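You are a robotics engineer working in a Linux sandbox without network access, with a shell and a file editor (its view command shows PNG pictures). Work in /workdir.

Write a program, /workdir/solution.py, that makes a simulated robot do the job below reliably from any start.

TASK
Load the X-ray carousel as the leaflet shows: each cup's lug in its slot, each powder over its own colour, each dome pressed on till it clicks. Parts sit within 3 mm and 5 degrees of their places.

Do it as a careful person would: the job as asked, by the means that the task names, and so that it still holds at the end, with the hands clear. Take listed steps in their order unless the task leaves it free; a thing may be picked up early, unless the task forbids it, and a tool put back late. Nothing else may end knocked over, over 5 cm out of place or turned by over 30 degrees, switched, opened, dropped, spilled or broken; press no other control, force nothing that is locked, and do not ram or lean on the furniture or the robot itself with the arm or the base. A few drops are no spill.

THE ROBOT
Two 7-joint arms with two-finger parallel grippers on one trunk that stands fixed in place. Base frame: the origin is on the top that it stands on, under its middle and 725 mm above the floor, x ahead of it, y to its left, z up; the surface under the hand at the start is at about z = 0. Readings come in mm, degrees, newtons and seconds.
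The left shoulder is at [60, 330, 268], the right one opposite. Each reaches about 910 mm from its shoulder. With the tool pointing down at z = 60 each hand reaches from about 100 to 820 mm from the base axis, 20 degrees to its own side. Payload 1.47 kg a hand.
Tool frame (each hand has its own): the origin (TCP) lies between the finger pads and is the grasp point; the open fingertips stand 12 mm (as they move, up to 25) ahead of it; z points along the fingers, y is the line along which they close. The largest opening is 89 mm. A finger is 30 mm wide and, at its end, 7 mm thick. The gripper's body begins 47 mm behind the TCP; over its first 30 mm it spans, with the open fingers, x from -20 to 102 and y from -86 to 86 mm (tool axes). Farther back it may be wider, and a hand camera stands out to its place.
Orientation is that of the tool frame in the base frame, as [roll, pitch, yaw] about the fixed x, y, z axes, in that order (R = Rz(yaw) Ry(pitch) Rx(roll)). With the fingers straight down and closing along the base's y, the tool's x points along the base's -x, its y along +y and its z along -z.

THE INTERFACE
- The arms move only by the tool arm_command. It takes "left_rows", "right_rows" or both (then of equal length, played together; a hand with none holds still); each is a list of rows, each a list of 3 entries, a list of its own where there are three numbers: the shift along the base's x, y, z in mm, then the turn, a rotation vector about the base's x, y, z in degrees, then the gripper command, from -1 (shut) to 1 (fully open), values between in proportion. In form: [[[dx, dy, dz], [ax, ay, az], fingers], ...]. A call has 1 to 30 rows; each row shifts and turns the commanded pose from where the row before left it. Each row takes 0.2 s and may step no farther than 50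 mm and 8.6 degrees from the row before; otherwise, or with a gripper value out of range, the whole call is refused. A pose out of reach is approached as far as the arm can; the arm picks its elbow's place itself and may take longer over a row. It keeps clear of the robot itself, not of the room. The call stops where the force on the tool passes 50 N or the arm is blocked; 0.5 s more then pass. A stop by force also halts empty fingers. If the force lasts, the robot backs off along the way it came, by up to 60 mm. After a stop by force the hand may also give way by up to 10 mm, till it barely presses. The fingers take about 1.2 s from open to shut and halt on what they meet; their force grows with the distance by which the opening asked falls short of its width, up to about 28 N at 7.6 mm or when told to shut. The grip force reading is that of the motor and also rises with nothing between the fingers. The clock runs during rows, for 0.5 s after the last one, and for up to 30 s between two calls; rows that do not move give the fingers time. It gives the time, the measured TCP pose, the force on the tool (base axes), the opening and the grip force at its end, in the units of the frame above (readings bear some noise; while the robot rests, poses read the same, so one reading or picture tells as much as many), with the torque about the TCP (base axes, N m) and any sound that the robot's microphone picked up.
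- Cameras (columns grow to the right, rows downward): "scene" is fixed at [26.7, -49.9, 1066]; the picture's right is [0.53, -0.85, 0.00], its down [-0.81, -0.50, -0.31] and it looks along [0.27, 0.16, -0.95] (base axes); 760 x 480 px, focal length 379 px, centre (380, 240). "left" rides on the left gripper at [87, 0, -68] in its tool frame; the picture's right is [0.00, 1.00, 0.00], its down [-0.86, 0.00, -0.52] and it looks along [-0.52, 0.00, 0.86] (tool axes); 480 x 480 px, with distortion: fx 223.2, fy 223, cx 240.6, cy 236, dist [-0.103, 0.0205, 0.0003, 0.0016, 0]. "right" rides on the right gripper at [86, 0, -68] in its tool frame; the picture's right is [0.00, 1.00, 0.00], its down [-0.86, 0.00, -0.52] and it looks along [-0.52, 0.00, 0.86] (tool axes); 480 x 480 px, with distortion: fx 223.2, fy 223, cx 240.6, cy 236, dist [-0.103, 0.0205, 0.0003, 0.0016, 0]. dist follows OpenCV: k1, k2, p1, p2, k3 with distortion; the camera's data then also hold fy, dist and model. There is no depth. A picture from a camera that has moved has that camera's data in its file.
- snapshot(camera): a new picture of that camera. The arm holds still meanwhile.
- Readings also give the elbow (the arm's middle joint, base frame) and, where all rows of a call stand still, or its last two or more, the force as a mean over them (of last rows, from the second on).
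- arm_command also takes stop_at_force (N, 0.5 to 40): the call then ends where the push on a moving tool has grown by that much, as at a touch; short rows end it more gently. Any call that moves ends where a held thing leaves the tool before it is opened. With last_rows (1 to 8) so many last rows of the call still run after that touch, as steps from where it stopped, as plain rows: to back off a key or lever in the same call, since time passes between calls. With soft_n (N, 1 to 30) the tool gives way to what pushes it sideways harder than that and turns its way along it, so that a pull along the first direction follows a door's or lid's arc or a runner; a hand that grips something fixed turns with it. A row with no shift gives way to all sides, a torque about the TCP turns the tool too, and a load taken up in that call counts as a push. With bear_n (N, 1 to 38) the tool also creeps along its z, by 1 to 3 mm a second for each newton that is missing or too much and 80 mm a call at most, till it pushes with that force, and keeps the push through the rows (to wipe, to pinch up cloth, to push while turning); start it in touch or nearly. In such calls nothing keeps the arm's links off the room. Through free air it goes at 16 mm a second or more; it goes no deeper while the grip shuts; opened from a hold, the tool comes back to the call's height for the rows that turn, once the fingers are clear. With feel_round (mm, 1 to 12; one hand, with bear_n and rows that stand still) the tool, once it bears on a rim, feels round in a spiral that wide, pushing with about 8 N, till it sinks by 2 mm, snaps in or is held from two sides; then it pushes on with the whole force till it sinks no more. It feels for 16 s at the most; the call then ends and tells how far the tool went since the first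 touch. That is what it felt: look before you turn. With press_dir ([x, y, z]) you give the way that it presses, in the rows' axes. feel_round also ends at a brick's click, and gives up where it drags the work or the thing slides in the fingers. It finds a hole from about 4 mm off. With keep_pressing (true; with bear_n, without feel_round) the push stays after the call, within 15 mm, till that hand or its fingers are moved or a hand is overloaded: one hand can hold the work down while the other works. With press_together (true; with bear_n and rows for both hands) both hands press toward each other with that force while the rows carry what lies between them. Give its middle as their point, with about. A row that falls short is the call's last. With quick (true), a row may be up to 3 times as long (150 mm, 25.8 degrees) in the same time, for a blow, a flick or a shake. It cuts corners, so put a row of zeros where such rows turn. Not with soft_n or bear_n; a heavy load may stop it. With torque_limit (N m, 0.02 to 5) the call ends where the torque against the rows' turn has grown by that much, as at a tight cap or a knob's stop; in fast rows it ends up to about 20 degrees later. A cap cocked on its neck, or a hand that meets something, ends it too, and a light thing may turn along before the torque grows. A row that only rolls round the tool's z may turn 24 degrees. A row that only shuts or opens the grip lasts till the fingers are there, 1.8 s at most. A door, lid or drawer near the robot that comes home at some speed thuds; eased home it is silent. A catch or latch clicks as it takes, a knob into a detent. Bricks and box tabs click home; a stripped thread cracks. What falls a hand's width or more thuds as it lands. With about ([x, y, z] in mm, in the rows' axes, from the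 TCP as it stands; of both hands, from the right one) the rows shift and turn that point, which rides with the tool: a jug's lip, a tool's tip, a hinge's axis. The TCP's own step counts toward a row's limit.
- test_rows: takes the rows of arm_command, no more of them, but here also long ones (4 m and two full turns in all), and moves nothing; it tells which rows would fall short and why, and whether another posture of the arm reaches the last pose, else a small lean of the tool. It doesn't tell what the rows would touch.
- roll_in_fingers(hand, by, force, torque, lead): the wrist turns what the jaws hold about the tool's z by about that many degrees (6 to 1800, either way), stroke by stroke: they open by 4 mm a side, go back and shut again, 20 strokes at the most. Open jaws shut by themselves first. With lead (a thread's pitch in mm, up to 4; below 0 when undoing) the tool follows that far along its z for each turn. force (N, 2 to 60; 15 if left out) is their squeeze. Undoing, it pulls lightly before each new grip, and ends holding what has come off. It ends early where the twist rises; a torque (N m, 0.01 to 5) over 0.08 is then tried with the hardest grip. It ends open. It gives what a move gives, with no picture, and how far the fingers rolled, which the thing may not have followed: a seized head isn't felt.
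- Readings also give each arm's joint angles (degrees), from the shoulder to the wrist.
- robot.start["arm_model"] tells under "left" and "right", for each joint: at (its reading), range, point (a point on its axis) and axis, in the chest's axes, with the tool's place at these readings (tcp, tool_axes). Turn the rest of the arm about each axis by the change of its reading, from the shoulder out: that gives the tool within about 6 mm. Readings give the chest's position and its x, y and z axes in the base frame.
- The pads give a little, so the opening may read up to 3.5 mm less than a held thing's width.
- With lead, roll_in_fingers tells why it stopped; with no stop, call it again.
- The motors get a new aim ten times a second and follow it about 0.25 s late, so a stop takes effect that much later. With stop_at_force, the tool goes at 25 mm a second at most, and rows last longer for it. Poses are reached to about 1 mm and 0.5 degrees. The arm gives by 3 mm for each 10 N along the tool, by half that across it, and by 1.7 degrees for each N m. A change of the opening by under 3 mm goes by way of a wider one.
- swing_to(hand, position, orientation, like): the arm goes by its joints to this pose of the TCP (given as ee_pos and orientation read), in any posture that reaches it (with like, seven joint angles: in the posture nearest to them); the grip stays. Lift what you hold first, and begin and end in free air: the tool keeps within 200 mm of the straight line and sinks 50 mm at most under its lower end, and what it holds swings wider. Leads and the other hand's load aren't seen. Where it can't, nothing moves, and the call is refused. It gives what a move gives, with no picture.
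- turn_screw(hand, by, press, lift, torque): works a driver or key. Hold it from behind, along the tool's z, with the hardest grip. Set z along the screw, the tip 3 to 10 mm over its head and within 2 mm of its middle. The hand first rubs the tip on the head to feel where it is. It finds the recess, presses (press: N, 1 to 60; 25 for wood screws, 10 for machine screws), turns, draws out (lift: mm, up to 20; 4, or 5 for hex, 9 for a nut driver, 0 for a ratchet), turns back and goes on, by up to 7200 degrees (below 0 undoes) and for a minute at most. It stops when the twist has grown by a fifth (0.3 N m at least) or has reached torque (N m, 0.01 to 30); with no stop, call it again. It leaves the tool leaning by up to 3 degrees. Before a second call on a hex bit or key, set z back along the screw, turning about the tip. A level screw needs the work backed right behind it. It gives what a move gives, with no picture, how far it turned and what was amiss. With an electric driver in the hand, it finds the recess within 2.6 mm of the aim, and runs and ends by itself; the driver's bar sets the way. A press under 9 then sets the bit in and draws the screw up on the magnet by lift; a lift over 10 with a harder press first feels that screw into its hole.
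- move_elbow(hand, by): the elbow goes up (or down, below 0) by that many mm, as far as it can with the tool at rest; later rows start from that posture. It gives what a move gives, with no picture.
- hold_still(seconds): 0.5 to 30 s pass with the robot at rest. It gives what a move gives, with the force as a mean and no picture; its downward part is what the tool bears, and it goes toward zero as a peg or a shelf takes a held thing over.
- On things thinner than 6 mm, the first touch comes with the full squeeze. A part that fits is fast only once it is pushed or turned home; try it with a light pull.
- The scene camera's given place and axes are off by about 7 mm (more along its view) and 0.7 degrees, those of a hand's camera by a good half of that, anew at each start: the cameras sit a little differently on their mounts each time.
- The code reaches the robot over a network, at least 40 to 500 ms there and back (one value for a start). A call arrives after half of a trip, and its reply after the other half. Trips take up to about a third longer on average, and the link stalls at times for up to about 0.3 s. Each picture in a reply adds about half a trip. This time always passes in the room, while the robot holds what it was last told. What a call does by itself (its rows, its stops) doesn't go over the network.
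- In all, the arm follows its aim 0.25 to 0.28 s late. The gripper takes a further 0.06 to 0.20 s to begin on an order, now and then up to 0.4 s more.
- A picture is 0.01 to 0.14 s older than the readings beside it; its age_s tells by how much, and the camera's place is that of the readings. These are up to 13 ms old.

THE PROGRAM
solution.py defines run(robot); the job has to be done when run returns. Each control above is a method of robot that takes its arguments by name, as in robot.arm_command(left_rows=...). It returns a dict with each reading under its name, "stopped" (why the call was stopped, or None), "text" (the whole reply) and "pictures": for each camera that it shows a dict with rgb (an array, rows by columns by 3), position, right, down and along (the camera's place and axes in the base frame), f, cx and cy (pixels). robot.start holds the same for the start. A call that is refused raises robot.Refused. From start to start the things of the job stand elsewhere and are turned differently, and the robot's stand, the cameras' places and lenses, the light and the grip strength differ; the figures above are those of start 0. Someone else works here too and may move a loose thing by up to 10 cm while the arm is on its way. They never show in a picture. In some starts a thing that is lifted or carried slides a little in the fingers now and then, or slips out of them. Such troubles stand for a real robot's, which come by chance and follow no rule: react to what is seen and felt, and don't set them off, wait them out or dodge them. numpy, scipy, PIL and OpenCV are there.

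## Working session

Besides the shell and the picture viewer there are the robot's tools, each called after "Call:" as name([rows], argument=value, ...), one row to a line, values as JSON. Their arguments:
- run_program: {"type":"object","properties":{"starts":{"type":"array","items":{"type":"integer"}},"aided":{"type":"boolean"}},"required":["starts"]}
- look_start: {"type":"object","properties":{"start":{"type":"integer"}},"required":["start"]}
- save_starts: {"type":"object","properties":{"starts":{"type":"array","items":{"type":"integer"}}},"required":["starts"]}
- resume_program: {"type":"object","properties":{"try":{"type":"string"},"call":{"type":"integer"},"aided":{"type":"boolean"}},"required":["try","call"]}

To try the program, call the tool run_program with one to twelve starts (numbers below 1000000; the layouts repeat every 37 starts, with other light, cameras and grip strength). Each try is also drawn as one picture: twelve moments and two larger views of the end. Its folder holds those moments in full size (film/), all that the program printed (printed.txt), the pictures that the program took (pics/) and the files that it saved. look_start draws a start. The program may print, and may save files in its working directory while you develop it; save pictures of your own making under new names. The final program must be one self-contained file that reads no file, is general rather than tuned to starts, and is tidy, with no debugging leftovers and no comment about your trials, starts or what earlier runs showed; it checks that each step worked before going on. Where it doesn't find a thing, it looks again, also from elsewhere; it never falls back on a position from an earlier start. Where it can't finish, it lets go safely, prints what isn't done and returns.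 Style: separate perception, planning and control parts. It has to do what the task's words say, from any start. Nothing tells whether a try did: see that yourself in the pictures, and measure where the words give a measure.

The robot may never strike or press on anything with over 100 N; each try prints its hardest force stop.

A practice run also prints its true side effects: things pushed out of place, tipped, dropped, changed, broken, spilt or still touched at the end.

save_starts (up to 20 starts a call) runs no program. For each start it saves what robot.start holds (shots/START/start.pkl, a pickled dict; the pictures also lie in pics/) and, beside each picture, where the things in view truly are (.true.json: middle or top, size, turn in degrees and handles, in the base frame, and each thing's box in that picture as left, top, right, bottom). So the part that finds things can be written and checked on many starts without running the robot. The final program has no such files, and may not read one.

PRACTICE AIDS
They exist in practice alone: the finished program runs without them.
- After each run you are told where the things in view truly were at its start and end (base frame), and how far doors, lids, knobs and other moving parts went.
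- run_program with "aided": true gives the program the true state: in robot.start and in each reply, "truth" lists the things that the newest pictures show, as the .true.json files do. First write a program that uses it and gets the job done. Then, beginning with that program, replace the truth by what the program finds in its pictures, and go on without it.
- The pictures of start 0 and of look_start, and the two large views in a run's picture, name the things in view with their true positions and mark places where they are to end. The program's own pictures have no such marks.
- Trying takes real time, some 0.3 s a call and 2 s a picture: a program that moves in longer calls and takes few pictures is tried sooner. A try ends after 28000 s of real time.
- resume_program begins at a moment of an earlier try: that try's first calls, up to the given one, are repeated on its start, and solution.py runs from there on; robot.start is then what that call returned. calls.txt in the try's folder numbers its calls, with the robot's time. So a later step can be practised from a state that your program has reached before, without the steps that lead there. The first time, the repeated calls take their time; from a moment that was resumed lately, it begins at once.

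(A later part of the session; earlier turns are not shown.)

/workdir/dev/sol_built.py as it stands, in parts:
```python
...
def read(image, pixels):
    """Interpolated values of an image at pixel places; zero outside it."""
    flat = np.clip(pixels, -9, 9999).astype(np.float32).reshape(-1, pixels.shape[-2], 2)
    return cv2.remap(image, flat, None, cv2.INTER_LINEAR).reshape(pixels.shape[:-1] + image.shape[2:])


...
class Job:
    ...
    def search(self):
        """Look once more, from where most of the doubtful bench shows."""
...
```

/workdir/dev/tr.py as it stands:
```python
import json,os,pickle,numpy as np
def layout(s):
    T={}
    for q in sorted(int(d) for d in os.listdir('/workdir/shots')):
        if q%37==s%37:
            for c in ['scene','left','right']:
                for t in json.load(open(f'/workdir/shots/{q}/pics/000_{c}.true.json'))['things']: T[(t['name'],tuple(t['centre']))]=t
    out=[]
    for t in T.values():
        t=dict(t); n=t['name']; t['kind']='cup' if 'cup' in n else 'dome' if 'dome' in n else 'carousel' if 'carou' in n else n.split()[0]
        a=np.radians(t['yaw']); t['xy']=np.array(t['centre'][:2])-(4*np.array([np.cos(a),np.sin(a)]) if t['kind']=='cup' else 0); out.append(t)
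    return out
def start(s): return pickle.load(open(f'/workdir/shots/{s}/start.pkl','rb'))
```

```bash
cd /workdir; cat src/7_control.py; ls runs | tail -30
```

```text
# ======================================================================================
# Control
# ======================================================================================

PRESS_FORCES = (8, 16, 26)
SEATED = 1.5            # a part that stops within this height of its seat is home


class Arms:
    """The arms' last readings, and the moves that they make."""

    def __init__(self, robot):
        self.robot, self.reading = robot, robot.start
        self.aims = {hand: self[hand].tool for hand in HANDS}       # the poses from which rows count
        self.openings = dict.fromkeys(HANDS, FULL_GAP)
        self.clicked = False

    def __getitem__(self, hand):
        position, angles, elbow, joints, gap = (np.array(self.reading[f"{hand}_{name}"], float) for name in (
            "ee_pos", "orientation", "elbow", "joint angles", "finger_gap"))
        turn = Rotation.from_euler("xyz", angles, degrees=True).as_rotvec(degrees=True)
        return Posture(frame(position, turn), elbow, joints, float(gap))

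    def take_reading(self, hand, reading, aim=None):
        """Keep a reply. The joints have some play, so an aim that was about reached is trusted over it."""
        self.reading = reading
        self.clicked |= any(sound in str(reading.get("heard")) for sound in ("snap", "click"))
        tool = self[hand].tool
        reached = aim is not None and not reading["stopped"] and length(origin(tool) - origin(aim)) < 4
        self.aims[hand] = between(aim, tool, 0.25) if reached else tool

    def rows(self, hand, poses):
        fingers = 2 * self.openings[hand] / FULL_GAP - 1
        return [[(origin(end) - origin(start)).tolist(), turn_between(start, end).tolist(), fingers]
                for start, end in zip([self.aims[hand], *poses], poses)]

    def can_follow(self, hand, poses):
        some = poses[::-(len(poses) // 30 + 1)][::-1]
        try:
            return "fall short" not in self.robot.test_rows(**{f"{hand}_rows": self.rows(hand, some)})["text"]
        except self.robot.Refused:
            return False

    def play(self, hand, poses, **manner):
        """Go through the poses; gives the reason if the arm stops short, else None."""
        for first in range(0, len(poses), 30):
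            some = poses[first:first + 30]
            reply = self.robot.arm_command(**{f"{hand}_rows": self.rows(hand, some)}, **manner)
            self.take_reading(hand, reply, None if "bear_n" in manner else some[-1])
            if reply["stopped"]:
                return reply["stopped"].split(";")[0]
        return None

    def follow(self, hand, poses, **manner):
        """Go through the poses, and make sure of having arrived."""
        def miss():
            return length(origin(self[hand].tool) - origin(goal))

        goal = poses[-1]
        stopped = self.play(hand, [*line(self.aims[hand], poses[0], 40), *poses[1:], goal, goal], **manner)
        if not stopped and 4 < miss() < 15:
            stopped = self.play(hand, [*line(self.aims[hand], goal, 5), goal], **manner)
        if stopped or miss() > 4:
            raise Setback(stopped or f"the {hand} hand fell short")

    def go_straight(self, hand, goal, step, **manner):
        self.follow(hand, line(self.aims[hand], goal, step), **manner)

    def set_opening(self, hand, opening):
        if opening != self.openings[hand]:
            self.openings[hand] = opening
            self.play(hand, [self.aims[hand]] * 2)

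    def holds_something(self, hand):
        return self.openings[hand] == 0 and self[hand].gap > 3

    def holds(self, hand, shape):
        return self.openings[hand] == 0 and abs(self[hand].gap - 2 * shape.radius) < 3

    def height_over(self, hand, goal):
        return (origin(self[hand].tool) - origin(goal))[2]

    def touch_down(self, hand, goal, slow):
        """Lower the held part until it bears, slowly from this far over the goal on."""
        entry = raised(goal, slow)
        self.play(hand, [*line(self.aims[hand], entry, 5), *line(entry, raised(goal, -3), 1.3)], stop_at_force=3)

    def bear_down(self, hand, force, rows, **manner):
        self.play(hand, [self.aims[hand]] * rows, bear_n=force, press_dir=[0, 0, -1], **manner)

    def wiggle(self, hand, pivot):
        """Turn the held part to and fro while bearing lightly on it, so that it finds its way in."""
        angles = np.r_[3.5 * np.sin(np.linspace(0, 2 * np.pi, 21)), np.zeros(5)]
        self.play(hand, upright(pivot, angles) @ frame(-pivot) @ self.aims[hand], bear_n=2, press_dir=[0, 0, -1])

    def press_home(self, hand, grip):
        """Press ever harder on the held dome, but not with the fingertips on its cup; tells whether it has clicked."""
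        for force in PRESS_FORCES:
            too_deep = origin(self[hand].tool @ grip)[2] < DOME.seat - SEATED
            if self.holds_something(hand) and not self.clicked and not too_deep:
                self.bear_down(hand, force, 5)
        return self.clicked

    def raise_elbow(self, hand):
        """Bring back an elbow that has strayed to the side; the tool stays where it is."""
        posture = self[hand]
        wrist = origin(backed_off(posture.tool, WRIST_BACK)) - SHOULDER[hand]
        if abs(direction(heading(wrist) + 90) @ (posture.elbow - SHOULDER[hand])) > 50:
            with suppress(self.robot.Refused):
                self.take_reading(hand, self.robot.move_elbow(hand=hand, by=300), self.aims[hand])

    def twisted(self, hand):
        """Whether the upper arm or the forearm has rolled over."""
        return abs(self[hand].joints[2]) > 95 or abs(self[hand].joints[4]) > 110

    def untwist(self, hand):
        """Bring the arm back to its plain posture, if it can get there. The tool has to be in open air."""
        side = np.sign(SHOULDER[hand][1])
        _, azimuth, _, swivel, _ = to_polar(hand, self[hand].tool)
        plain = [float(angle) for angle in (-side * azimuth, -15, 0, 130, 0, 60, side * swivel)]
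        with suppress(self.robot.Refused):
            self.take_reading(hand, self.robot.swing_to(hand=hand, position=self.reading[f"{hand}_ee_pos"],
                                                        orientation=self.reading[f"{hand}_orientation"], like=plain))


038_start402
038_start406
039_start375
039_start400
040_start375
041_start375
042_start382
042_start383
042_start384
042_start385
042_start389
042_start393
042_start395
042_start398
042_start399
042_start400
042_start401
042_start403
043_start404
043_start405
043_start407
043_start408
043_start409
043_start410
043_start411
043_start412
043_start413
043_start414
043_start415
043_start416
```

```bash
cd /workdir; cat runs/043_start409/printed.txt; echo ----; cat runs/043_start411/printed.txt; echo; cat dev/hooks.py | head -150; grep -n -i "does not go" -B30 runs/043_start409/log.txt | cut -c1-220 | tail -70
```

```text
Setback: the left hand did not get hold of the cup.
Setback: a cup is not where it was seen.
Setback: a cup is not where it was seen.
Setback: the cup does not go into its place.
Setback: a yellow powder is not where it was seen.
The carousel is loaded.
----
Setback: a cup is not where it was seen.
Setback: a cup is not where it was seen.
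Setback: the cup does not go into its place.
The carousel is loaded.



# ---------------- development hooks (not part of the final program) ----------------
import pickle as _pk, time as _tm, traceback as _tb
np.set_printoptions(suppress=True, precision=1, linewidth=220)
_LOG = open('log.txt', 'w'); _REC = []
def _log(*a): print(*a, file=_LOG, flush=True)
class _Spy:
    def __init__(s, r): s.r = r; s.start = r.start; s.Refused = r.Refused; s.n = 0; s.last = r.start; s.truth = None
    def __getattr__(s, name):
        f = getattr(s.r, name)
        def g(**k):
            s.n += 1; r = f(**k)
            if name == 'snapshot':
                s.truth = r.get('truth'); j = s.job
                _REC.append(dict(n=s.n, cam=k['camera'], pic=r['pictures'][k['camera']], read={'truth': s.truth}, last={a: b for a, b in s.last.items() if a not in ('pictures', 'arm_model')},
                    tag=[f.name for f in _tb.extract_stack() if f.name in vars(Job)], mount=j.cameras.mounts.get(k['camera']), cal=k['camera'] in j.cameras.calibrated, grip=j.grip, held=j.held and (j.held.shape.name, j.held.colour),
                    loaded=dict(j.world.loaded), carousel=j.world.carousel, leaflet=j.world.leaflet))
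                _log(f'   #{s.n} snap {len(_REC)-1} {k["camera"]}')
            elif name == 'test_rows':
                if 'every row' not in r['text']: _log(f'   #{s.n} TEST', r['text'][:330].replace('\n', ' '))
            else:
                h = k.get('hand') or ('left' if 'left_rows' in k else 'right'); s.last = r
                _log(f'   #{s.n} t{r["t"]} {name[:5]} {h[0]} n{len(k.get(h+"_rows", []))}', {a: b for a, b in k.items() if a in ('stop_at_force', 'bear_n', 'feel_round', 'soft_n')} or '', np.array(r[h+'_ee_pos']), np.array(r[h+'_orientation']), 'F', np.array(r[h+'_force']), 'gap', r[h+'_finger_gap'],
                     'J', np.round(r[h+'_joint angles']).astype(int), ('STOP ' + r['stopped'][:90]) if r['stopped'] else '', ('HEARD ' + str(r['heard'])) if r.get('heard') else '', _held(s.job, r, h))
            return r
        return g
def _p(T): return f'{origin(T)} yaw {yaw_of(T):.1f} tilt {min(tilt_of(T),180-tilt_of(T)):.1f}'
def _g(T): return f'{np.round(origin(T),2).tolist()} pitch {np.degrees(np.arcsin(T[0,2])):.1f} spin {yaw_of(T):.1f}'
def _true(spy, T):
    if not spy.truth: return ''
    t = min([t for t in spy.truth if 'sample' in t['name'] and 'carou' not in t['name']] or spy.truth, key=lambda t: length(np.array(t['centre']) - origin(T) - [0, 0, 10]))
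    c = np.array([*t['centre'][:2], t['foot_top_z'][0]]) - (4 * direction(t['yaw']) if 'cup' in t['name'] else 0)
    return f"| TRUE {t['name']} err {origin(T)-c} yaw {t['yaw']} tilt {t['tilt']}"
def _held(j, r, h):
    if not (j.held and r.get('truth')): return ''
    T = frame(r[h+'_ee_pos']); T[:3,:3] = Rotation.from_euler('xyz', r[h+'_orientation'], degrees=True).as_matrix(); P = T @ j.grip
    mid = apply(P, np.array([[4 * (j.held.shape is CUP), 0, j.held.shape.height / 2]]))[0]
    t = min(r['truth'], key=lambda t: length(np.array(t['centre']) - mid))
    return f"HELD d{(np.array(t['centre']) - mid) @ T[:3,:3]} yaw {wrap(t['yaw'] - yaw_of(P)):.0f} tilt {t['tilt']}"
def _wrap(cls, name, pre=None, post=None):
    f = getattr(cls, name)
    def g(self, *a, **k):
        if pre: _log(name, pre(self, *a, **k))
        try: r = f(self, *a, **k)
        except Setback as e:
            if not hasattr(e, 'seen'): _log('SETBACK in', name, e); e.seen = 1
            raise
        if post: _log(' ', name, '->', post(self, r, *a, **k))
        return r
    setattr(cls, name, g)
def _parts(w): return ' '.join(f"{str(p)[0]}{p.shape.name[0] if p.colour else ''}{origin(p.pose)[:2 if p.pose[2,3]<1 else 3].round().astype(int).tolist()}e{p.error:.0f}s{p.score*10:.0f}{'L'*int(p.lug_seen)}".replace(' ', '') for p in w.parts)
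_wrap(Job, 'survey', None, lambda j, r: _p(j.world.leaflet) + _parts(j.world))
_wrap(Job, 'search', lambda j: '', lambda j, r: _parts(j.world))
_wrap(Job, 'calibrate', lambda j: j.hand, lambda j, r: f'{origin(j.cameras.mounts[j.hand])} {_p(j.world.carousel)}')
_wrap(Job, 'reach_for', lambda j, h, p: f'=========== {h} {p} {_p(p.pose)} real {_tm.time()-_T0:.0f} | {_parts(j.world)}', lambda j, g, h, p: f'{g.station or "RELAY"} cost {g.cost:.0f} {_p(p.pose)} tool {to_polar(h, g.tool)} {_true(j.robot, p.pose)}')
_wrap(Job, 'pick', None, lambda j, r, g: _g(j.grip))
_wrap(Job, 'check_grip', None, lambda j, r, v: f'{r} ' + _g(j.grip) + _true(j.robot, j.arms[j.hand].tool @ j.grip))
_wrap(Job, 'insert', lambda j, s, *a, **k: f'{s} {a} carousel {_p(j.world.carousel)}', lambda j, r, *a, **k: r)
_wrap(Arms, 'touch_down', None, lambda a, r, h, g, **k: f'off {origin(a[h].tool)-origin(g)}')
for _n in ('recover', 'rest', 'seek_lost', 'leave', 'examine'): _wrap(Job, _n, lambda j, *a, **k: j.hand)
for _n in ('seat', 'travel', 'choose', 'load'): _wrap(Job, _n)
_fl = find_lying
def find_lying(views, world, part, centre, reach):
    P, sc = _fl(views, world, part, centre, reach)
    _REC[-1]['lying'] = (part.shape.name, part.colour, centre, reach, [(p.shape.name, p.pose, p.colour) for p in world.parts], world.carousel)
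    if P is not None: _log('LYING', len(views), part, _p(P), f'score {sc:.2f}', _true(_SPY, P))
    return P, sc
_run = run
def run(robot):
    global _T0, _SPY
    _T0 = _tm.time(); _SPY = spy = _Spy(robot); init = Job.__init__
    def hook(self, r): init(self, r); spy.job = self
    Job.__init__ = hook
    try: _run(spy)
    except Exception: _log(_tb.format_exc()); print('CRASH', _tb.format_exc()[-300:])
    finally: _pk.dump(_REC, open('shots.pkl', 'wb')); _log('END real', _tm.time() - _T0)
_ff = find_fallen
def find_fallen(views, colour, centre, reach):
    P, sc = _ff(views, colour, centre, reach)
    if len(views) > 1 or tilt_of(P) > 60: _log('FALLEN', len(views), colour, _p(P @ frame([0, 0, 7])), f"{tilt_of(P):.0f} {sc}", [(t['centre'], t['tilt']) for t in _SPY.truth or [] if colour in t['name']])
    return P, sc
180-   #148 t339.7 arm_c l n11 {'stop_at_force': 3} [ 347.1 -100.9   55.5] [-179.8  -18.1 -101.8] F [ 0.7 -0.4  1.6] gap 43.3 J [ 18  23  35 129   4  20 -56] STOP stopped in row 6 (left hand): the force on the tool chang
181-  touch_down -> off [0.1 0.3 6.1]
182-   #149 t345.7 arm_c l n26 {'bear_n': 2} [ 347.  -101.7   55.4] [ 180.   -18.4 -101.8] F [-0.2  0.8  3. ] gap 43.3 J [ 18  23  35 129   4  20 -56]   HELD d[1.5 1.8 0.5] yaw -35 tilt 4
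183-  insert -> False
184-   #150 t347.4 arm_c l n4  [349.1 -93.   85.7] [ 179.9  -18.3 -101.8] F [-0.2 -0.8 -0.9] gap 43.3 J [ 14  18  39 130   7  25 -58]   HELD d[1.2 2.  0.7] yaw -35 tilt 4
185-   #152 t349.3 arm_c l n3  [ 347.3 -100.9   85.2] [-179.9  -17.6 -101.8] F [ 0.5 -0.4 -0.2] gap 43.3 J [ 16  19  37 128   5  25 -56]   HELD d[1.6 1.2 0.3] yaw -35 tilt 4
186-   #153 snap 25 left
187-  check_grip -> True [-10.88, 0.0, 35.79] pitch 17.9 spin -71.7| TRUE sample cup err [-0.3 -0.1  2.8] yaw -69.0 tilt 4
188-insert red (2,) carousel [303.7 -71.4   0. ] yaw -34.1 tilt 0.0
189-   #154 t352.6 arm_c l n16 {'stop_at_force': 3} [ 347.5 -101.6   55.6] [-179.8  -17.9 -104.8] F [-0.3 -0.3  0.2] gap 43.3 J [ 17  24  36 128   2  22 -58] STOP stopped in row 10 (left hand): the force on the tool chan
190-  touch_down -> off [-0.3 -1.2  6.2]
191-   #155 t358.6 arm_c l n26 {'bear_n': 2} [ 347.9 -100.9   55.6] [-179.9  -17.8 -104.8] F [-0.8  0.6  2.7] gap 43.3 J [ 17  24  36 128   2  22 -58]   HELD d[1.6 1.7 0.7] yaw -38 tilt 4
192-   #156 t360.1 arm_c l n3  [ 349.  -101.1   57.2] [-180.   -17.7 -105.3] F [-0.4 -0.3 -0.8] gap 43.3 J [ 16  24  36 128   2  23 -58]   HELD d[1.6 1.8 0.3] yaw -38 tilt 4
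193-   #157 t361.8 arm_c l n11 {'stop_at_force': 3} [ 349.8 -100.5   56.1] [-180.   -17.7 -105.3] F [-1.4 -0.4  0.4] gap 43.3 J [ 16  24  36 128   2  23 -58] STOP stopped in row 5 (left hand): the force on the tool chang
194-  touch_down -> off [ 0.5 -0.2  6.7]
195-   #158 t367.9 arm_c l n26 {'bear_n': 2} [ 349.2 -100.8   55.7] [-179.9  -17.9 -104.9] F [-0.9  0.4  1.2] gap 43.3 J [ 16  24  36 128   2  22 -58]   HELD d[1.7 2.  0.9] yaw -38 tilt 4
196-   #159 t369.3 arm_c l n3  [ 346.  -101.    57.3] [-179.9  -17.9 -104.9] F [ 0.3 -1.3 -0.9] gap 43.3 J [ 16  24  37 128   2  22 -58]   HELD d[1.6 1.8 0.4] yaw -38 tilt 4
197-   #160 t371.3 arm_c l n11 {'stop_at_force': 3} [ 347.1 -100.6   55.5] [-179.9  -17.9 -104.9] F [0.4 1.6 1.3] gap 43.3 J [ 16  24  36 128   2  22 -58] STOP stopped in row 6 (left hand): the force on the tool changed 
198-  touch_down -> off [ 0.8 -0.   6.1]
199-   #161 t377.3 arm_c l n26 {'bear_n': 2} [ 346.8 -100.3   55.6] [ 179.8  -18.1 -105. ] F [ 1.9 -1.2 -0.7] gap 43.3 J [ 16  24  37 128   3  22 -58]   HELD d[2.3 2.3 1. ] yaw -38 tilt 4
200-   #162 t378.7 arm_c l n3  [347.  -98.8  58.8] [-179.9  -17.8 -105.1] F [ 0.   0.  -0.6] gap 43.3 J [ 16  23  37 128   2  22 -58]   HELD d[1.7 1.8 1. ] yaw -38 tilt 4
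201-   #163 t380.5 arm_c l n11 {'stop_at_force': 3} [ 347.4 -100.5   55.3] [-179.8  -17.8 -105.1] F [-0.3 -0.3  0.3] gap 43.3 J [ 16  24  36 128   2  22 -58] STOP stopped in row 5 (left hand): the force on the tool chang
202-  touch_down -> off [-0.3 -1.6  5.9]
203-   #164 t386.5 arm_c l n26 {'bear_n': 2} [ 347.8 -100.2   55.3] [ 179.9  -17.9 -104.9] F [-0.4  0.4  1.9] gap 43.3 J [ 16  24  37 128   2  22 -58]   HELD d[2.3 1.3 0.6] yaw -38 tilt 4
204-   #165 t388.1 arm_c l n3  [ 346.9 -102.5   57.8] [ 179.7  -17.8 -104.9] F [-1.  -0.1  0. ] gap 43.3 J [ 16  24  37 128   2  23 -57]   HELD d[1.9 1.4 1. ] yaw -38 tilt 4
205-   #166 t390.0 arm_c l n11 {'stop_at_force': 3} [ 346.8 -102.2   55.5] [ 179.8  -17.8 -104.9] F [ 0.2 -0.4  0. ] gap 43.3 J [ 16  24  36 128   2  22 -57] STOP stopped in row 6 (left hand): the force on the tool chang
206-  touch_down -> off [-1.1 -0.3  6.1]
207-   #167 t396.0 arm_c l n26 {'bear_n': 2} [ 347.  -101.9   55.4] [-179.9  -17.8 -105.1] F [0.  0.6 0.9] gap 43.3 J [ 16  24  36 128   2  22 -57]   HELD d[1.7 1.8 0.5] yaw -38 tilt 4
208-   #168 t404.8 arm_c l n3 {'bear_n': 8, 'feel_round': 3} [345.6 -98.5  53.7] [-177.9  -18.6 -104.5] F [-0.3 -0.8  0.5] gap 43.3 J [ 16  23  37 131   2  18 -57] STOP stopped in row 3 (left hand): it sank and bears aga
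209-  insert -> False
210:SETBACK in seat the cup does not go into its place
```

```bash
cd /workdir; sed -n 105,160p runs/043_start409/log.txt | cut -c1-230; echo ......; sed -n 210,222p runs/043_start409/log.txt | cut -c1-230
```

```text
recover right
   #87 t184.1 arm_c r n2  [ 249.9 -306.8  112.2] [180.   12.1 -49. ] F [-0.2  0.2  0.5] gap 88.7 J [  6 -45 -10 172   2  60  47]   
   #88 snap 19 right
reach_for =========== left cup [194.9 417.6   0. ] yaw 70.3 tilt 0.0 real 213 | d[338,218]e14s9 d[521,264]e16s9 d[333,-380]e2s9 bp[361,-306]e1s9 gp[256,-338]e1s9 rp[242,-409]e1s9 d[245,-230]e2s9 c[199,299]e29s5L c[195,418]e30s4 yp
   #90 t190.5 arm_c r n14  [ 217.5 -607.2  301.7] [179.9   0.  -60.1] F [ 0.1 -0.2 -0.5] gap 88.7 J [-16 -40 -33 133 -20  82  21]   
   #91 t191.8 move_ r n0  [ 218.4 -606.5  302.3] [179.9   0.  -60.1] F [0.7 0.  0.2] gap 88.7 J [-32 -34 -21 133 -12  79  12]   
calibrate left
  calibrate -> [ 86.1  -1.  -65.5] [303.8 -71.2   0. ] yaw -34.0 tilt 0.0
   #93 t197.0 arm_c l n19  [207.7 426.6 113.7] [-179.8   11.9   40.4] F [ 0.2 -0.5 -0.3] gap 57.9 J [-34 -44   0 171   1  65   5]   
   #94 snap 20 left
   #96 t204.2 arm_c l n22  [193.2 440.1 110.5] [ 179.8  -18.3 -101.6] F [ 0.7 -0.2 -0.5] gap 57.9 J [ -10  -51  -44  169  -23   70 -128]   
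   #97 t205.9 move_ l n0  [193.1 439.9 110.3] [ 179.8  -18.2 -101.5] F [ 0.6 -0.8  0.1] gap 57.9 J [ -46  -40   -5  170    6   66 -154]   
   #98 snap 21 left
   #100 t212.4 arm_c l n11  [288.2 417.2 123.8] [-180.   -19.   -48.6] F [ 1.4 -0.5 -0.1] gap 57.9 J [ -44  -42   10  171   32   54 -105]   
   #101 t215.5 arm_c l n11  [372.8 369.4 142.2] [-179.9  -19.3    7.5] F [-0.2 -1.1  0. ] gap 57.9 J [-43 -47  44 168  51  39 -35]   
   #102 t217.1 move_ l n0  [372.6 369.4 142.1] [-179.9  -19.3    7.5] F [0.2 0.2 0.4] gap 57.9 J [-17 -38  14 171  16  28 -10]   
   #103 t219.9 arm_c l n10  [316.6 392.9 130.2] [179.9 -19.1  59.5] F [0.  0.2 0.5] gap 57.9 J [-31 -53  37 175  20  42  42]   
   #104 t221.4 move_ l n0  [316.7 392.8 130. ] [179.9 -19.   59.5] F [ 0.5  0.  -1. ] gap 57.9 J [-16 -47  16 175  -6  40  60]   
   #105 t224.3 arm_c l n10  [265.5 407.1 122. ] [179.9 -18.7 111.3] F [ 0.1 -0.2  0.6] gap 57.9 J [-29 -46  29 171   3  56 101]   
   #106 t225.7 move_ l n0  [265.4 407.1 121.9] [179.9 -18.7 111.2] F [0.3 0.6 0.1] gap 57.9 J [-14 -42  11 171 -13  57 113]   
   #107 t228.5 arm_c l n10  [210.9 409.3 110.7] [-180.   -17.9  163.1] F [ 0.1  0.2 -0.4] gap 57.9 J [-27 -43  13 171  -2  66 145]   
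  reach_for -> red cost 144 [186.9 415.8   0. ] yaw -166.9 tilt 0.0 tool [153.5  33.9  34.8 129.2 -18. ] | TRUE sample cup err [-0.  -0.1  0. ] yaw -167.0 tilt 0
   #108 t230.2 arm_c l n4  [195.7 414.3  61.4] [180.  -17.9 163. ] F [-0.1 -0.4 -0.5] gap 57.9 J [-29 -37  14 178  -3  53 146]   
   #109 t232.6 arm_c l n8 {'stop_at_force': 6} [187.2 414.5  33.8] [180.  -17.9 163. ] F [-0.7  0.5 -0.7] gap 57.9 J [-31 -31  15 180  -4  44 147]   
   #110 t234.5 arm_c l n2  [187.4 414.6  34. ] [180.  -17.9 163.1] F [ 0.3 -0.3  0.8] gap 43.5 J [-31 -31  15 180  -4  44 147]   
   #111 snap 22 left
  pick -> [-9.83, 0.0, 32.55] pitch 17.9 spin -31.2
   #112 t236.9 arm_c l n5  [201.5 410.3  82.1] [180.  -17.9 163.1] F [ 0.1  0.  -0.5] gap 43.5 J [-27 -41  12 175  -3  59 146]   HELD d[0.1 0.4 0.1] yaw 1 tilt 0
   #114 t244.2 arm_c l n30  [430.3  30.7  84.6] [180.  -18.6 -23.2] F [ 0.6 -0.2 -0.1] gap 43.5 J [ -2  10  39 140 -37  17  47]   HELD d[-0.1 -0.1 -0.4] yaw 0 tilt 1
   #115 t247.2 arm_c l n11  [ 347.  -101.1   81.7] [-180.   -17.9  -63.8] F [ 0.3 -0.4 -0.7] gap 43.3 J [  3  23  51 131 -39  20  20]   HELD d[-2.5  0.1  4.1] yaw 3 tilt 1
   #116 t248.9 move_ l n0  [ 346.8 -101.2   81.3] [-180.   -18.   -63.7] F [ 0.6  0.4 -0.4] gap 43.3 J [ 38  14  17 134  -5  15  -5]   HELD d[-2.4 -0.1  3.7] yaw 3 tilt 1
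   #117 snap 23 left
  check_grip -> True [-10.88, 0.0, 35.79] pitch 17.9 spin -56.7| TRUE sample cup err [ 0.5 -0.9  1.9] yaw -31.0 tilt 1
insert red (0,) carousel [303.9 -71.6   0. ] yaw -34.1 tilt 0.0
   #118 t252.2 arm_c l n15 {'stop_at_force': 3} [ 347.8 -100.5   57.2] [180.  -17.8 -89.3] F [ 0.1  0.5 -0.3] gap 43.3 J [ 26  20  28 131   5  17 -42] STOP stopped in row 10 (left hand): the force on the tool changed by as much as
  touch_down -> off [0.  0.1 7.8]
   #119 t258.2 arm_c l n26 {'bear_n': 2} [ 347.9 -100.8   56.9] [-180.   -17.9  -89.4] F [-1.   0.5  2.5] gap 43.3 J [ 25  21  28 131   5  16 -43]   HELD d[1.1 1.2 0.9] yaw -22 tilt 1
   #120 t259.7 arm_c l n3  [ 347.6 -100.5   58.2] [179.9 -17.8 -89.4] F [-0.3  0.  -0.1] gap 43.3 J [ 25  20  29 131   5  17 -43]   HELD d[0.4 0.9 1. ] yaw -22 tilt 1
   #121 t261.4 arm_c l n11 {'stop_at_force': 3} [ 348.1 -101.5   57.2] [-180.   -17.9  -89.4] F [ 0.3 -0.7  0.7] gap 43.3 J [ 25  21  28 131   5  17 -42] STOP stopped in row 4 (left hand): the force on the tool changed by as much 
  touch_down -> off [ 0.  -0.1  7.8]
   #122 t267.4 arm_c l n26 {'bear_n': 2} [ 347.  -101.7   56.8] [-179.8  -18.   -89.4] F [-0.7  0.1  2.3] gap 43.3 J [ 26  21  28 131   4  16 -42]   HELD d[0.2 1.4 0.5] yaw -22 tilt 1
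   #123 t268.8 arm_c l n3  [348.5 -98.4  56.7] [-179.8  -17.9  -89.3] F [-0.1 -0.7  0.8] gap 43.3 J [ 25  20  29 132   5  16 -43]   HELD d[0.6 0.9 0.5] yaw -22 tilt 1
   #124 t270.3 arm_c l n11 {'stop_at_force': 3} [348.4 -99.7  56.8] [-179.8  -17.9  -89.3] F [ 0.4  0.3 -0.1] gap 43.3 J [ 25  20  29 131   4  16 -42] STOP stopped in row 3 (left hand): the force on the tool changed by as much as 
  touch_down -> off [0.9 0.2 7.4]
   #125 t276.4 arm_c l n26 {'bear_n': 2} [ 348.1 -100.2   56.8] [-180.   -17.9  -89.3] F [-0.2  0.6  2.6] gap 43.3 J [ 25  21  29 131   4  16 -42]   HELD d[0.7 1.4 0.7] yaw -22 tilt 1
   #126 t277.8 arm_c l n3  [348.4 -99.8  58. ] [179.9 -17.7 -89.2] F [ 0.5 -0.1 -0.6] gap 43.3 J [ 25  20  29 131   4  17 -42]   HELD d[0.2 0.7 0.7] yaw -22 tilt 1
   #127 t279.7 arm_c l n11 {'stop_at_force': 3} [ 349.6 -100.    56.6] [-180.   -17.8  -89.3] F [0.2 0.2 0.2] gap 43.3 J [ 25  21  29 131   4  17 -42] STOP stopped in row 5 (left hand): the force on the tool changed by as much as 
  touch_down -> off [1.1 0.3 7.2]
   #128 t285.7 arm_c l n26 {'bear_n': 2} [ 348.3 -100.    56.7] [-179.9  -17.9  -89.5] F [0.8 0.5 2.6] gap 43.3 J [ 25  21  29 131   4  16 -42]   HELD d[0.7 0.7 1.6] yaw -22 tilt 2
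   #129 t287.1 arm_c l n3  [346.8 -99.6  57.5] [180.  -17.7 -89.4] F [ 0.3 -0.3 -0.6] gap 43.3 J [ 25  20  29 131   4  17 -42]   HELD d[0.2 1.1 1.2] yaw -22 tilt 1
   #130 t289.1 arm_c l n11 {'stop_at_force': 3} [ 346.4 -101.5   56.3] [-179.9  -17.9  -89.6] F [-0.5  0.7 -0.9] gap 43.3 J [ 25  21  29 131   4  16 -42] STOP stopped in row 6 (left hand): the force on the tool changed by as much 
  touch_down -> off [-0.6 -0.6  6.9]
   #131 t295.1 arm_c l n26 {'bear_n': 2} [ 347.  -100.6   56.1] [179.7 -18.1 -89.6] F [-0.3  0.5  1.6] gap 43.3 J [ 24  21  30 131   4  16 -43]   HELD d[1.1 1.2 1.1] yaw -23 tilt 3
  insert -> False
   #132 t296.8 arm_c l n4  [345.7 -91.   84.5] [-179.9  -17.8  -89.7] F [-0.3 -0.1 -0.6] gap 43.3 J [ 21  15  33 133   8  20 -45]   HELD d[1.1 1.1 0.4] yaw -23 tilt 3
   #134 t298.7 arm_c l n3  [ 347.2 -100.9   85.2] [-179.9  -17.8  -89.2] F [-0.2  0.9 -1.5] gap 43.3 J [ 23  16  32 131   6  21 -42]   HELD d[0.9 1.6 1.1] yaw -22 tilt 3
......
SETBACK in seat the cup does not go into its place
recover left
rest left
   #169 t406.5 arm_c l n4  [346.4 -86.8  85.9] [-179.9  -18.8 -103.8] F [0.5 0.4 0.3] gap 43.3 J [  9  18  43 131   8  25 -61]   HELD d[2.6 2.  0.4] yaw -37 tilt 11
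   #171 t409.7 arm_c l n9  [325.1 101.1  85.8] [ 179.9  -17.9 -100.6] F [ 0.9 -0.7 -1.2] gap 43.3 J [  -6  -14   43  156   47   36 -104]   HELD d[2.  2.1 0. ] yaw -37 tilt 10
   #172 snap 26 left
  check_grip -> True [-11.89, -0.01, 38.9] pitch 17.9 spin -71.7| TRUE sample cup err [-0.5 -0.2  2.1] yaw -67.0 tilt 10
   #173 t412.2 arm_c l n3  [325.6 102.3  88.6] [ 179.9  -18.  -100.6] F [ 0.9  0.6 -0.8] gap 43.3 J [  -6  -14   42  156   47   37 -104]   HELD d[ 3.1  1.6 -3.3] yaw -37 tilt 10
   #175 t414.2 arm_c l n3  [325.2 100.9  89.6] [ 179.9  -18.  -100.6] F [ 0.3 -1.1 -0.2] gap 43.3 J [  -6  -15   43  156   47   37 -104]   HELD d[ 3.5  2.1 -2.1] yaw -37 tilt 10
   #176 t418.6 arm_c l n20 {'stop_at_force': 3} [326.  101.2  41.1] [ 179.9  -18.  -101.1] F [-0.5 -0.6  0.4] gap 43.3 J [  -6   -1   44  156   47   23 -107] STOP stopped in row 18 (left hand): the force on the tool changed by as 
  touch_down -> off [0.9 0.6 2.4]
   #177 t420.2 arm_c l n2  [325.5 100.   41. ] [ 179.9  -18.  -101.1] F [ 0.9 -0.1 -0.3] gap 54.5 J [  -6   -1   44  156   47   23 -106]   HELD d[1.4 1.5 0.8] yaw -38 tilt 0
   #178 t422.2 arm_c l n6  [329.1 121.  105.8] [-179.9  -17.9 -101.1] F [ 0.5 -0.2 -0.1] gap 54.5 J [  -7  -19   38  156   45   42 -106]   
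```

```bash
cd /workdir; n=$(grep -n "does not go" runs/043_start411/log.txt | cut -d: -f1); grep -n "reach_for\|pick\|check_grip\|insert\|touch_down" runs/043_start411/log.txt | awk -F: -v n=$n '$1<n && $1>n-110' | cut -c1-220; grep -n "def measure_held" -A45 src/*.py
```

```text
27:insert yellow (0,) carousel [ 468.  -239.8    0. ] yaw -97.8 tilt 0.0
29:  touch_down -> off [ 0.5 -0.7  0.5]
30:  insert -> True
35:reach_for =========== right cup [ 230.1 -200.1    0. ] yaw -52.7 tilt 0.0 real 125 | bp[642,-408]e8s8 rp[582,-431]e19s7 yp[566,-315]e3s5 d[232,-97]e20s9 d[375,-415]e8s8 d[609,-536]e25s9 gp[356,-534]e17s5 c[230,-200]e2
53:  reach_for -> blue cost 24 [ 228.1 -199.5    0. ] yaw -53.9 tilt 0.0 tool [212.9  37.8  31.3 -81.7  -0. ] | TRUE sample cup err [-0.5  0.3  0. ] yaw -54.0 tilt 0
58:  pick -> [-0.5, 0.0, 30.8] pitch 0.0 spin 11.3
62:  check_grip -> True [-0.5, 0.0, 30.8] pitch 0.0 spin 11.2| TRUE sample cup err [ 0.1  0.1 -0.2] yaw -9.0 tilt 0
63:insert blue (0,) carousel [ 467.7 -240.5    0. ] yaw -99.1 tilt 0.0
65:  touch_down -> off [-0.2 -0.3  0.2]
66:  insert -> True
71:reach_for =========== right cup [ 622.6 -363.     0. ] yaw -64.9 tilt 0.0 real 181 | bp[642,-408]e8s8 rp[572,-417]e19s7 yp[569,-339]e1s8 d[233,-100]e19s9 d[375,-415]e8s8 d[609,-536]e25s9 gp[361,-534]e10s7 d[249,18]e3s
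76:SETBACK in reach_for a cup is not where it was seen
80:reach_for =========== right cup [ 390.2 -490.9    0. ] yaw -131.3 tilt 0.0 real 190 | bp[637,-409]e1s9 rp[584,-431]e1s8 yp[569,-339]e2s8 d[233,-100]e19s9 d[367,-429]e7s8 d[612,-535]e2s9 gp[361,-534]e10s7 d[249,18]e3s8
85:SETBACK in reach_for a cup is not where it was seen
89:reach_for =========== right cup [116.2 216.1   0. ] yaw 48.0 tilt 0.0 real 200 | bp[637,-409]e1s9 rp[584,-431]e1s8 yp[569,-339]e2s8 d[233,-100]e19s9 d[365,-428]e2s8 d[612,-535]e2s9 gp[360,-534]e1s9 d[249,18]e3s8 c[116
98:  reach_for -> red cost 167 [113.4 218.7   0. ] yaw 49.0 tilt 0.0 tool [548.2  84.4  35.4   4.6 -24. ] | TRUE sample cup err [0.1 0.8 0. ] yaw 49.0 tilt 0
103:  pick -> [-11.73, 0.0, 34.63] pitch 24.1 spin 42.9
107:  check_grip -> True [-12.41, 0.0, 36.12] pitch 24.1 spin 41.0| TRUE sample cup err [-0.2  0.5 -1.5] yaw -99.0 tilt 0
108:insert red (0,) carousel [ 467.7 -240.4    0. ] yaw -99.0 tilt 0.0
110:  touch_down -> off [ 0.4 -0.4  3.8]
114:  touch_down -> off [-0.4 -0.4  3.8]
118:  touch_down -> off [ 0.5 -0.3 -1.5]
119:  insert -> False
123:  check_grip -> True [-12.41, 0.0, 36.12] pitch 24.1 spin 41.6| TRUE sample cup err [-0.5  0.3 -1.9] yaw -101.0 tilt 0
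124:insert red (1,) carousel [ 467.3 -240.4    0. ] yaw -99.4 tilt 0.0
126:  touch_down -> off [ 0.2  0.3 -1.6]
127:  insert -> False
131:  check_grip -> True [-12.41, 0.0, 36.12] pitch 24.1 spin 42.4| TRUE sample cup err [-0.3  0.5 -1.8] yaw -101.0 tilt 0
132:insert red (2,) carousel [ 467.4 -240.3    0. ] yaw -99.4 tilt 0.0
134:  touch_down -> off [-0.1  0.5 -1.5]
135:  insert -> False
src/4_watch.py:1:def measure_held(view, part, pose, way, limits):
src/4_watch.py-2-    """The pose of a gripped part that may have slid along this way and turned about its own axis, or None."""
src/4_watch.py-3-    def moved(values):
src/4_watch.py-4-        return frame(np.multiply.outer(values[..., 0], way)) @ pose @ upright(yaw=values[..., 1])
src/4_watch.py-5-
src/4_watch.py-6-    eye, to_camera = eye_in(pose, view), np.linalg.inv(view.pose)
src/4_watch.py-7-    lug_shows = part.shape is CUP and abs(heading(eye)) < 80
src/4_watch.py-8-    moves = lattice(np.arange(*limits, 0.5), np.arange(-24, 25, 1.5) if lug_shows else [0])
src/4_watch.py-9-    body = held_outline(part, eye) if part.shape is DOME else part_outline(part.shape, eye)
src/4_watch.py-10-    edges = join([body] + 2 * lug_shows * [lug_outline(eye, lifted=True)])
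src/4_watch.py-11-    start = moves[(pose_scores(view, edges, moved(moves)) - np.abs(moves) @ [0.005, 0.002]).argmax()]
src/4_watch.py-12-    fit = fit_outline([view], partial(held_outline, part), lambda values: [to_camera @ moved(start + values)],
src/4_watch.py-13-                      (1.0, 3.0 if lug_shows else 0.01), (2, 2))
src/4_watch.py-14-    return moved(start + fit.values) if fit.share > 0.3 else None
src/4_watch.py-15-
src/4_watch.py-16-
src/4_watch.py-17-def shows_part(view, part):
src/4_watch.py-18-    """Whether a view shows a part about at its pose."""
src/4_watch.py-19-    if part.colour:
src/4_watch.py-20-        top = view.project(apply(part.pose, circle(8, part.shape.height)))
src/4_watch.py-21-        return read(view.colour_map(part.colour), top).mean() > 0.5
src/4_watch.py-22-    poses = part.pose @ frame(lattice(*[np.arange(-1.5, 1.6, 0.75)] * 3))
src/4_watch.py-23-    return pose_scores(view, part_outline(part.shape, eye_in(part.pose, view)), poses).max() > 0.22
src/4_watch.py-24-
src/4_watch.py-25-
src/4_watch.py-26-# ---- Parts that lie on other things ------------------------------------------------------
src/4_watch.py-27-
src/4_watch.py-28-# The height of each thing's top against the distance from its axis.
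src/4_watch.py-29-PROFILES = {"cup": ([0, 15.9, 16, 18, 18.1, 22], [17, 17, 22, 22, 16, 16]),
src/4_watch.py-30-            "powder": ([0, 15], [14, 14]),
src/4_watch.py-31-            "dome": ([0, 8, 14, 18, 20, 22], [24.6, 23.4, 20.4, 16.4, 10, 10]),
src/4_watch.py-32-            "ring": ([0, RING_INNER - 0.1, RING_INNER, RING_OUTER], [0, 0, RING_TOP, RING_TOP]),
src/4_watch.py-33-            "plate": ([0, KNOB_RADIUS, KNOB_RADIUS + 0.1, PLATE_RADIUS], [KNOB_TOP, KNOB_TOP, PLATE_TOP, PLATE_TOP])}
src/4_watch.py-34-
src/4_watch.py-35-
src/4_watch.py-36-def relief(world, points):
src/4_watch.py-37-    """How high the known things stand at these points of the bench."""
src/4_watch.py-38-    things = [("plate", world.carousel), *((part.shape.name, part.pose) for part in world.parts if part.standing)]
src/4_watch.py-39-    for station, count in world.loaded.items():
src/4_watch.py-40-        things += [("ring", world.carousel @ station_frame(station)),
src/4_watch.py-41-                   *((shape.name, world.seat(station, shape)) for shape in STACK[:count])]
src/4_watch.py-42-    heights = np.zeros(len(points), np.float32)
src/4_watch.py-43-    for name, pose in things:
src/4_watch.py-44-        top = origin(pose)[2] + np.interp(length((points - origin(pose))[:, :2]), *PROFILES[name], right=-99)
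src/4_watch.py-45-        np.maximum(heights, top, out=heights)
src/4_watch.py-46-    return heights
```

```bash
cd /workdir; cat > dev/spin.py <<'E'
import glob,re,sys
rows=[]
for f in sorted(glob.glob('runs/0[2-9]*/log.txt')):
    L=open(f).read().split('\n'); last=None; prev=None; cup=False
    for i,l in enumerate(L):
        m=re.search(r'pick -> .* spin (-?[\d.]+)',l)
        if m: prev=float(m[1]); last=None
        m=re.search(r'HELD d\[(.*?)\] yaw (-?\d+) tilt (\d+)',l)
        if m: last=(m[1],int(m[2]),int(m[3]))
        m=re.search(r'check_grip -> (\w+) .* spin (-?[\d.]+)\| TRUE sample cup err \[(.*?)\]',l)
        if m and last and prev is not None:
            s=float(m[2]); d=(s-prev+180)%360-180; sn=re.search(r'snap (\d+)',L[i-1])
            rows.append((f.split('/')[1],sn and sn[1],prev,round(-d,1),last[1],last[0],last[2],m[3])); prev=s
print(len(rows))
import numpy as np
e=np.array([r[3]-r[4] for r in rows]); print(np.percentile(abs(e),[50,90,95,99]))
print('true', np.percentile([abs(r[4]) for r in rows],[50,90,95,99]))
for r in rows:
    if abs(r[3]-r[4])>4 or abs(r[4])>6: print(r)
E
python3 dev/spin.py; grep -n "def lug_outline" -A25 src/*.py; grep -n "def held_outline" -A22 src/*.py;  grep -n "def lug_score" -A12 src/*.py; cat dev/ld.py | head -40
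```

```text
490
[ 0.9    2.2    2.5   37.088]
true [ 1.    2.    3.   35.22]
('025_start269', '16', -179.9, -0.0, 46, '1.9 3.1 0.1', 0, '-0.6 -0.2  0.7')
('028_start287', '25', -20.4, -7.8, -9, '0.3 0.5 0.5', 1, '-0.   0.2  0.6')
('032_start299', '17', -32.3, 23.7, 0, '-0.5  0.3 -0.1', 0, '-0.4 -0.4  0.1')
('032_start299', '18', -56.0, -21.0, -22, ' 1.2  1.2 -0.8', 10, '-0.3 -0.1  0.9')
('032_start304', '21', 90.3, -0.0, 11, ' 1.1 -0.6 -0.5', 0, '-0.5 -0.5 -0. ')
('035_start322', '22', 8.1, 7.1, 7, '-0.2 -0.4  0. ', 0, '-0.2  0.1  0.1')
('035_start358', '117', 90.1, -0.0, 128, '-9.8 -2.1  1.8', 1, '-1.2 12.9  1.3')
('035_start358', '118', 90.1, -0.0, 128, '-9.2 -1.9  1.9', 1, '-0.6 12.3  0.4')
('035_start358', '122', 90.0, -0.0, 127, '12.8 -2.4  1.8', 1, '-2.8 -9.2  0.2')
('042_start393', '25', 51.7, 1.3, -5, '-1.  -0.1  0.2', 1, '-0.4 -0.5  0.6')
('042_start393', '26', 50.4, -7.4, -7, '-0.5  0.5 -0.1', 8, ' 0.1 -0.1  5.1')
('042_start393', '27', 57.8, -7.2, 0, '-0.9 -0.6  2.4', 7, '-0.6  0.1  3.1')
('043_start408', '6', 20.6, 5.4, 8, '-0.2 -0.7  0.2', 4, '0.3 0.  2.2')
('043_start409', '23', -31.2, 25.5, 3, '-2.4 -0.1  3.7', 1, ' 0.5 -0.9  1.9')
('043_start409', '24', -56.7, 12.2, -22, '0.9 1.6 1.1', 3, '0.5 0.2 1.8')
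('043_start409', '25', -68.9, 2.8, -35, '1.6 1.2 0.3', 4, '-0.3 -0.1  2.8')
('043_start409', '26', -71.7, -0.0, -37, '2.  2.1 0. ', 10, '-0.5 -0.2  2.1')
('043_start410', '17', -32.0, 25.7, -1, '-0.4  0.4  0.4', 0, '-0.2 -0.4  0.5')
('043_start410', '18', -57.7, -22.1, -25, '1.6 1.7 0.2', 10, ' 0.3 -0.6 -0. ')
src/2_view.py:203:def lug_outline(eye, lifted=False):
src/2_view.py-204-    """The lug's skyline; aloft, where the ground may be as black, only so much as has the cup behind it."""
src/2_view.py-205-    low, high = np.array([[CUP.radius, -LUG_HALF_WIDTH, 0], [LUG_END, LUG_HALF_WIDTH, LUG_TOP]])
src/2_view.py-206-    middle, half, axes = (low + high) / 2, (high - low) / 2, np.eye(3)
src/2_view.py-207-    edges = []
src/2_view.py-208-    for along in range(3):
src/2_view.py-209-        for first, second in lattice([-1, 1], [-1, 1]):
src/2_view.py-210-            faces = first * axes[along - 1], second * axes[along - 2]
src/2_view.py-211-            centre = middle + half * sum(faces)
src/2_view.py-212-            if (faces[0] @ (eye - centre) > 0) != (faces[1] @ (eye - centre) > 0):
src/2_view.py-213-                points = centre + np.outer(np.linspace(-0.6, 0.6, 6), half * axes[along])
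src/2_view.py-214-                backed = length((points + (points - eye) * points[:, 2:] / eye[2])[:, :2]) < CUP.radius
src/2_view.py-215-                keep = ~behind_cup(points, eye) & (backed | (not lifted))
src/2_view.py-216-                edges.append(edge(points[keep], axes[along], sum(faces), GREY))
src/2_view.py-217-    return join(edges)
src/2_view.py-218-
src/2_view.py-219-
src/2_view.py-220-def behind_cup(points, eye):
src/2_view.py-221-    """Whether the cup's body hides these points of its own frame from the eye."""
src/2_view.py-222-    rays = eye - points
src/2_view.py-223-    reach = (CUP.wall - points[..., 2]) / np.maximum(rays[..., 2], 1)
src/2_view.py-224-    nearest = -(points * rays)[..., :2].sum(-1) / np.maximum(length(rays[..., :2]) ** 2, 1)
src/2_view.py-225-    passing = points + rays * np.clip(nearest, 0, reach)[..., None]
src/2_view.py-226-    return length(passing[..., :2]) < CUP.radius - 0.3
src/2_view.py-227-
src/2_view.py-228-
src/2_view.py:263:def held_outline(part, eye):
src/2_view.py-264-    """The edges of a part in the fingers that show against any ground."""
src/2_view.py-265-    if part.shape is DOME:
src/2_view.py-266-        return join([rim(eye, 21.8, 0.4, (0.3, 1), GREY, np.arange(0, 360, 3.0)), rim(eye, 21.6, 9.4, (-1, 0), GREY),
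src/2_view.py-267-                     rim(eye, 21.75, 10.0, (0.3, 1), -GREY), rim(eye, 19.75, 10.0, (0.1, 1), -GREY)])
src/2_view.py-268-    return cup_outline(eye, lifted=True) if part.shape is CUP else part_outline(POWDER, eye, part.colour)
src/2_view.py-269-
src/2_view.py-270-
src/2_view.py-271-def carousel_outline(eye):
src/2_view.py-272-    edges = [rim(eye, PLATE_RADIUS, 10.3, (-1, 0), GREY, np.arange(0, 360, 5.0))]
src/2_view.py-273-    for colour, angle in STATIONS.items():
src/2_view.py-274-        ring = {"angles": angle + np.arange(20, 341, 8.0), "centre": RING_CIRCLE * direction(angle)}
src/2_view.py-275-        edges += [rim(eye, RING_OUTER, RING_TOP, (-1, 1), -CHROMA[colour], **ring),
src/2_view.py-276-                  rim(eye, RING_OUTER, PLATE_TOP, (0.3, 1), -CHROMA[colour], **ring),
src/2_view.py-277-                  rim(eye, RING_INNER, RING_TOP, (0, 1), CHROMA[colour], **ring)]
src/2_view.py-278-    return join(edges)
src/2_view.py-279-
src/2_view.py-280-
src/2_view.py-281-def eye_in(pose, view):
src/2_view.py-282-    return origin(np.linalg.inv(pose) @ view.pose)
src/2_view.py-283-
src/2_view.py-284-
src/2_view.py-285-def trace(view, edges, seen_as):
src/3_find.py:146:def lug_score(view, pose):
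src/3_find.py-147-    """How well (up to 1) the picture shows a lug where a cup at this pose has it."""
src/3_find.py-148-    edges = lug_outline(eye_in(pose, view))
src/3_find.py-149-    return pose_scores(view, edges, pose[None])[0] if len(edges.points) > 13 else 0.0
src/3_find.py-150-
src/3_find.py-151-
src/3_find.py-152-def scan_outline(view, edge_field, shape):
src/3_find.py-153-    """Places on the bench where the outline of an upright part fits the picture."""
src/3_find.py-154-    tile, pad = 32, 80
src/3_find.py-155-    padded = cv2.copyMakeBorder(edge_field, *[pad, pad + tile] * 2, cv2.BORDER_CONSTANT)
src/3_find.py-156-    rows, columns = view.grey.shape
src/3_find.py-157-    scores = np.zeros((rows + tile, columns + tile), np.float32)
src/3_find.py-158-    corners = lattice(range(0, columns, tile), range(0, rows, tile)).astype(int)
import glob,sys,types,time,pickle
from tr import *
def _load():
    src=''.join(open(f).read() for f in sorted(glob.glob('/workdir/src/[1-8]_*.py')))
    open('/workdir/dev/sol_built.py','w').write(src)
_load()
from sol_built import *
import sol_built as S
np.set_printoptions(suppress=True,precision=2,linewidth=200)
def tool_of(d,h):
    T=frame(d[h+'_ee_pos']); T[:3,:3]=Rotation.from_euler('xyz',d[h+'_orientation'],degrees=True).as_matrix(); return T
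def start_views(d):
    out={}
    for c,p in d['pictures'].items():
        v=View(p,camera_pose(p)); hide_stand(v)
        for h in HANDS:
            if h==c: hide_gripper(v,tool_of(d,h),d[h+'_finger_gap'],5)
            else: hide_arm(v,h,np.array(d[h+'_elbow']),tool_of(d,h))
        out[c]=v
    return out
def true_leaflet(L):
    l=[t for t in L if t['kind']=='leaflet'][0]; return upright([*l['xy'],0],l['yaw'])@frame([0,-96,0])
def true_carousel(L):
    l=[t for t in L if t['kind']=='carousel'][0]; return upright([*l['xy'],0],l['yaw']+45)
def draw(v):
    im=v.rgb[:,:,::-1].clip(0,255).copy(); im[v.clear<.5]=im[v.clear<.5]*.7+[60,0,0]; return im.astype('uint8')

def crop(v,px,half,size,items=(),text=''):
    k=size/(2*half); M=np.array([[k,0,size/2-k*px[0]],[0,k,size/2-k*px[1]]])
    im=cv2.warpAffine(v.rgb[:,:,::-1].copy(),M,(size,size),flags=cv2.INTER_CUBIC); im=(255*(im.clip(0,255)/255)**.75).astype('uint8')
    for pts,col in items:
        for p in v.project(pts)@M[:,:2].T+M[:,2]: cv2.circle(im,(int(p[0]*16),int(p[1]*16)),12,col,-1,cv2.LINE_AA,4)
    cv2.putText(im,text,(2,11),0,.4,(0,255,255),1); return im
def save_sheet(o,n,name='/workdir/m.png'):
    o=list(o)
    while len(o)%n: o.append(0*o[0])
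    cv2.imwrite(name,np.vstack([np.hstack(o[i:i+n]) for i in range(0,len(o),n)]))
```

```bash
cd /workdir; sed -n 40,80p dev/ld.py; grep -n "class Cameras" -A50 src/4_watch.py | head -70; ls -t dev/*.py | head -8; cat dev/sv.py | head -30
```

```text
186:class Cameras:
187-    """Takes pictures, masks the robot in them, and enters what they show in the world."""
188-
189-    def __init__(self, robot, arms, world):
190-        self.robot, self.arms, self.world = robot, arms, world
191-        self.mounts = {hand: np.linalg.inv(arms[hand].tool) @ camera_pose(robot.start["pictures"][hand])
192-                       for hand in HANDS}
193-        self.calibrated = set()
194-
195-    def hand_view(self, hand, picture):
196-        """A hand camera's picture with only its own gripper masked."""
197-        posture, exact = self.arms[hand], hand in self.calibrated
198-        view = View(picture, posture.tool @ self.mounts[hand], 0 if exact else 12)
199-        hide_gripper(view, posture.tool, posture.gap, 2 if exact else 6)
200-        return view
201-
202-    def blank_view(self, hand):
203-        """A view that only serves to tell what the hand's camera can see."""
204-        return self.hand_view(hand, self.robot.start["pictures"][hand])
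205-
206-    def view(self, camera, picture=None):
207-        picture = picture or self.robot.snapshot(camera=camera)["pictures"][camera]
208-        view = self.hand_view(camera, picture) if camera in HANDS else View(picture, camera_pose(picture), 25)
209-        hide_stand(view)
210-        for hand in HANDS:
211-            if hand != camera:
212-                hide_arm(view, hand, self.arms[hand].elbow, self.arms[hand].tool)
213-        view.backdrop = view.bench.copy()
214-        if self.world.leaflet is not None:
215-            hide_leaflet(view, self.world.leaflet)
216-        return view
217-
218-    def calibrate(self, hand, views):
219-        """Correct a hand camera's mount by its views of the carousel; tells whether they agree."""
220-        result = calibrate_camera(views, self.world.carousel, self.world)
221-        if result is not None:
222-            correction, self.world.carousel = result
223-            self.mounts[hand] = self.mounts[hand] @ correction
224-            self.calibrated.add(hand)
225-        return result is not None
226-
227-    def note_leaflet(self, views):
228-        """Enter a closer measure of the leaflet's pose, if these views show enough of it."""
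229-        score, pose = best_leaflet(views, self.world.leaflet, np.arange(-6, 6.1, 1.0), 28, 28, 4)
230-        if score > 0.1:
231-            self.world.leaflet, self.world.leaflet_error = pose, 7.0
232-
233-    def note_carousel(self, view):
234-        """Enter the carousel's pose if the view shows it, and tell whether it does."""
235-        known, pose = self.world.carousel, find_carousel(view, self.world)
236-        if pose is not None:
dev/spin.py
dev/sol_built.py
dev/u2.py
dev/u1.py
dev/x.py
dev/chk.py
dev/final_v3.py
dev/noclick.py
from cu import *
def fullview(s):
    v=mkview(s,s['mount'],2 if s['cal'] else 6) if s['cam']!='scene' else View(s['pic'],camera_pose(s['pic']),25)
    hide_stand(v)
    for h in HANDS:
        if h!=s['cam']: hide_arm(v,h,np.array(s['last'][h+'_elbow']),tool_of(s['last'],h))
    hide_leaflet(v,s['leaflet']); return v
if __name__=='__main__':
    Sx=shots(sys.argv[1]); save_sheet([cv2.resize(draw(fullview(Sx[int(i)])),(480,480)) for i in sys.argv[2:]],min(3,len(sys.argv)-2))
```

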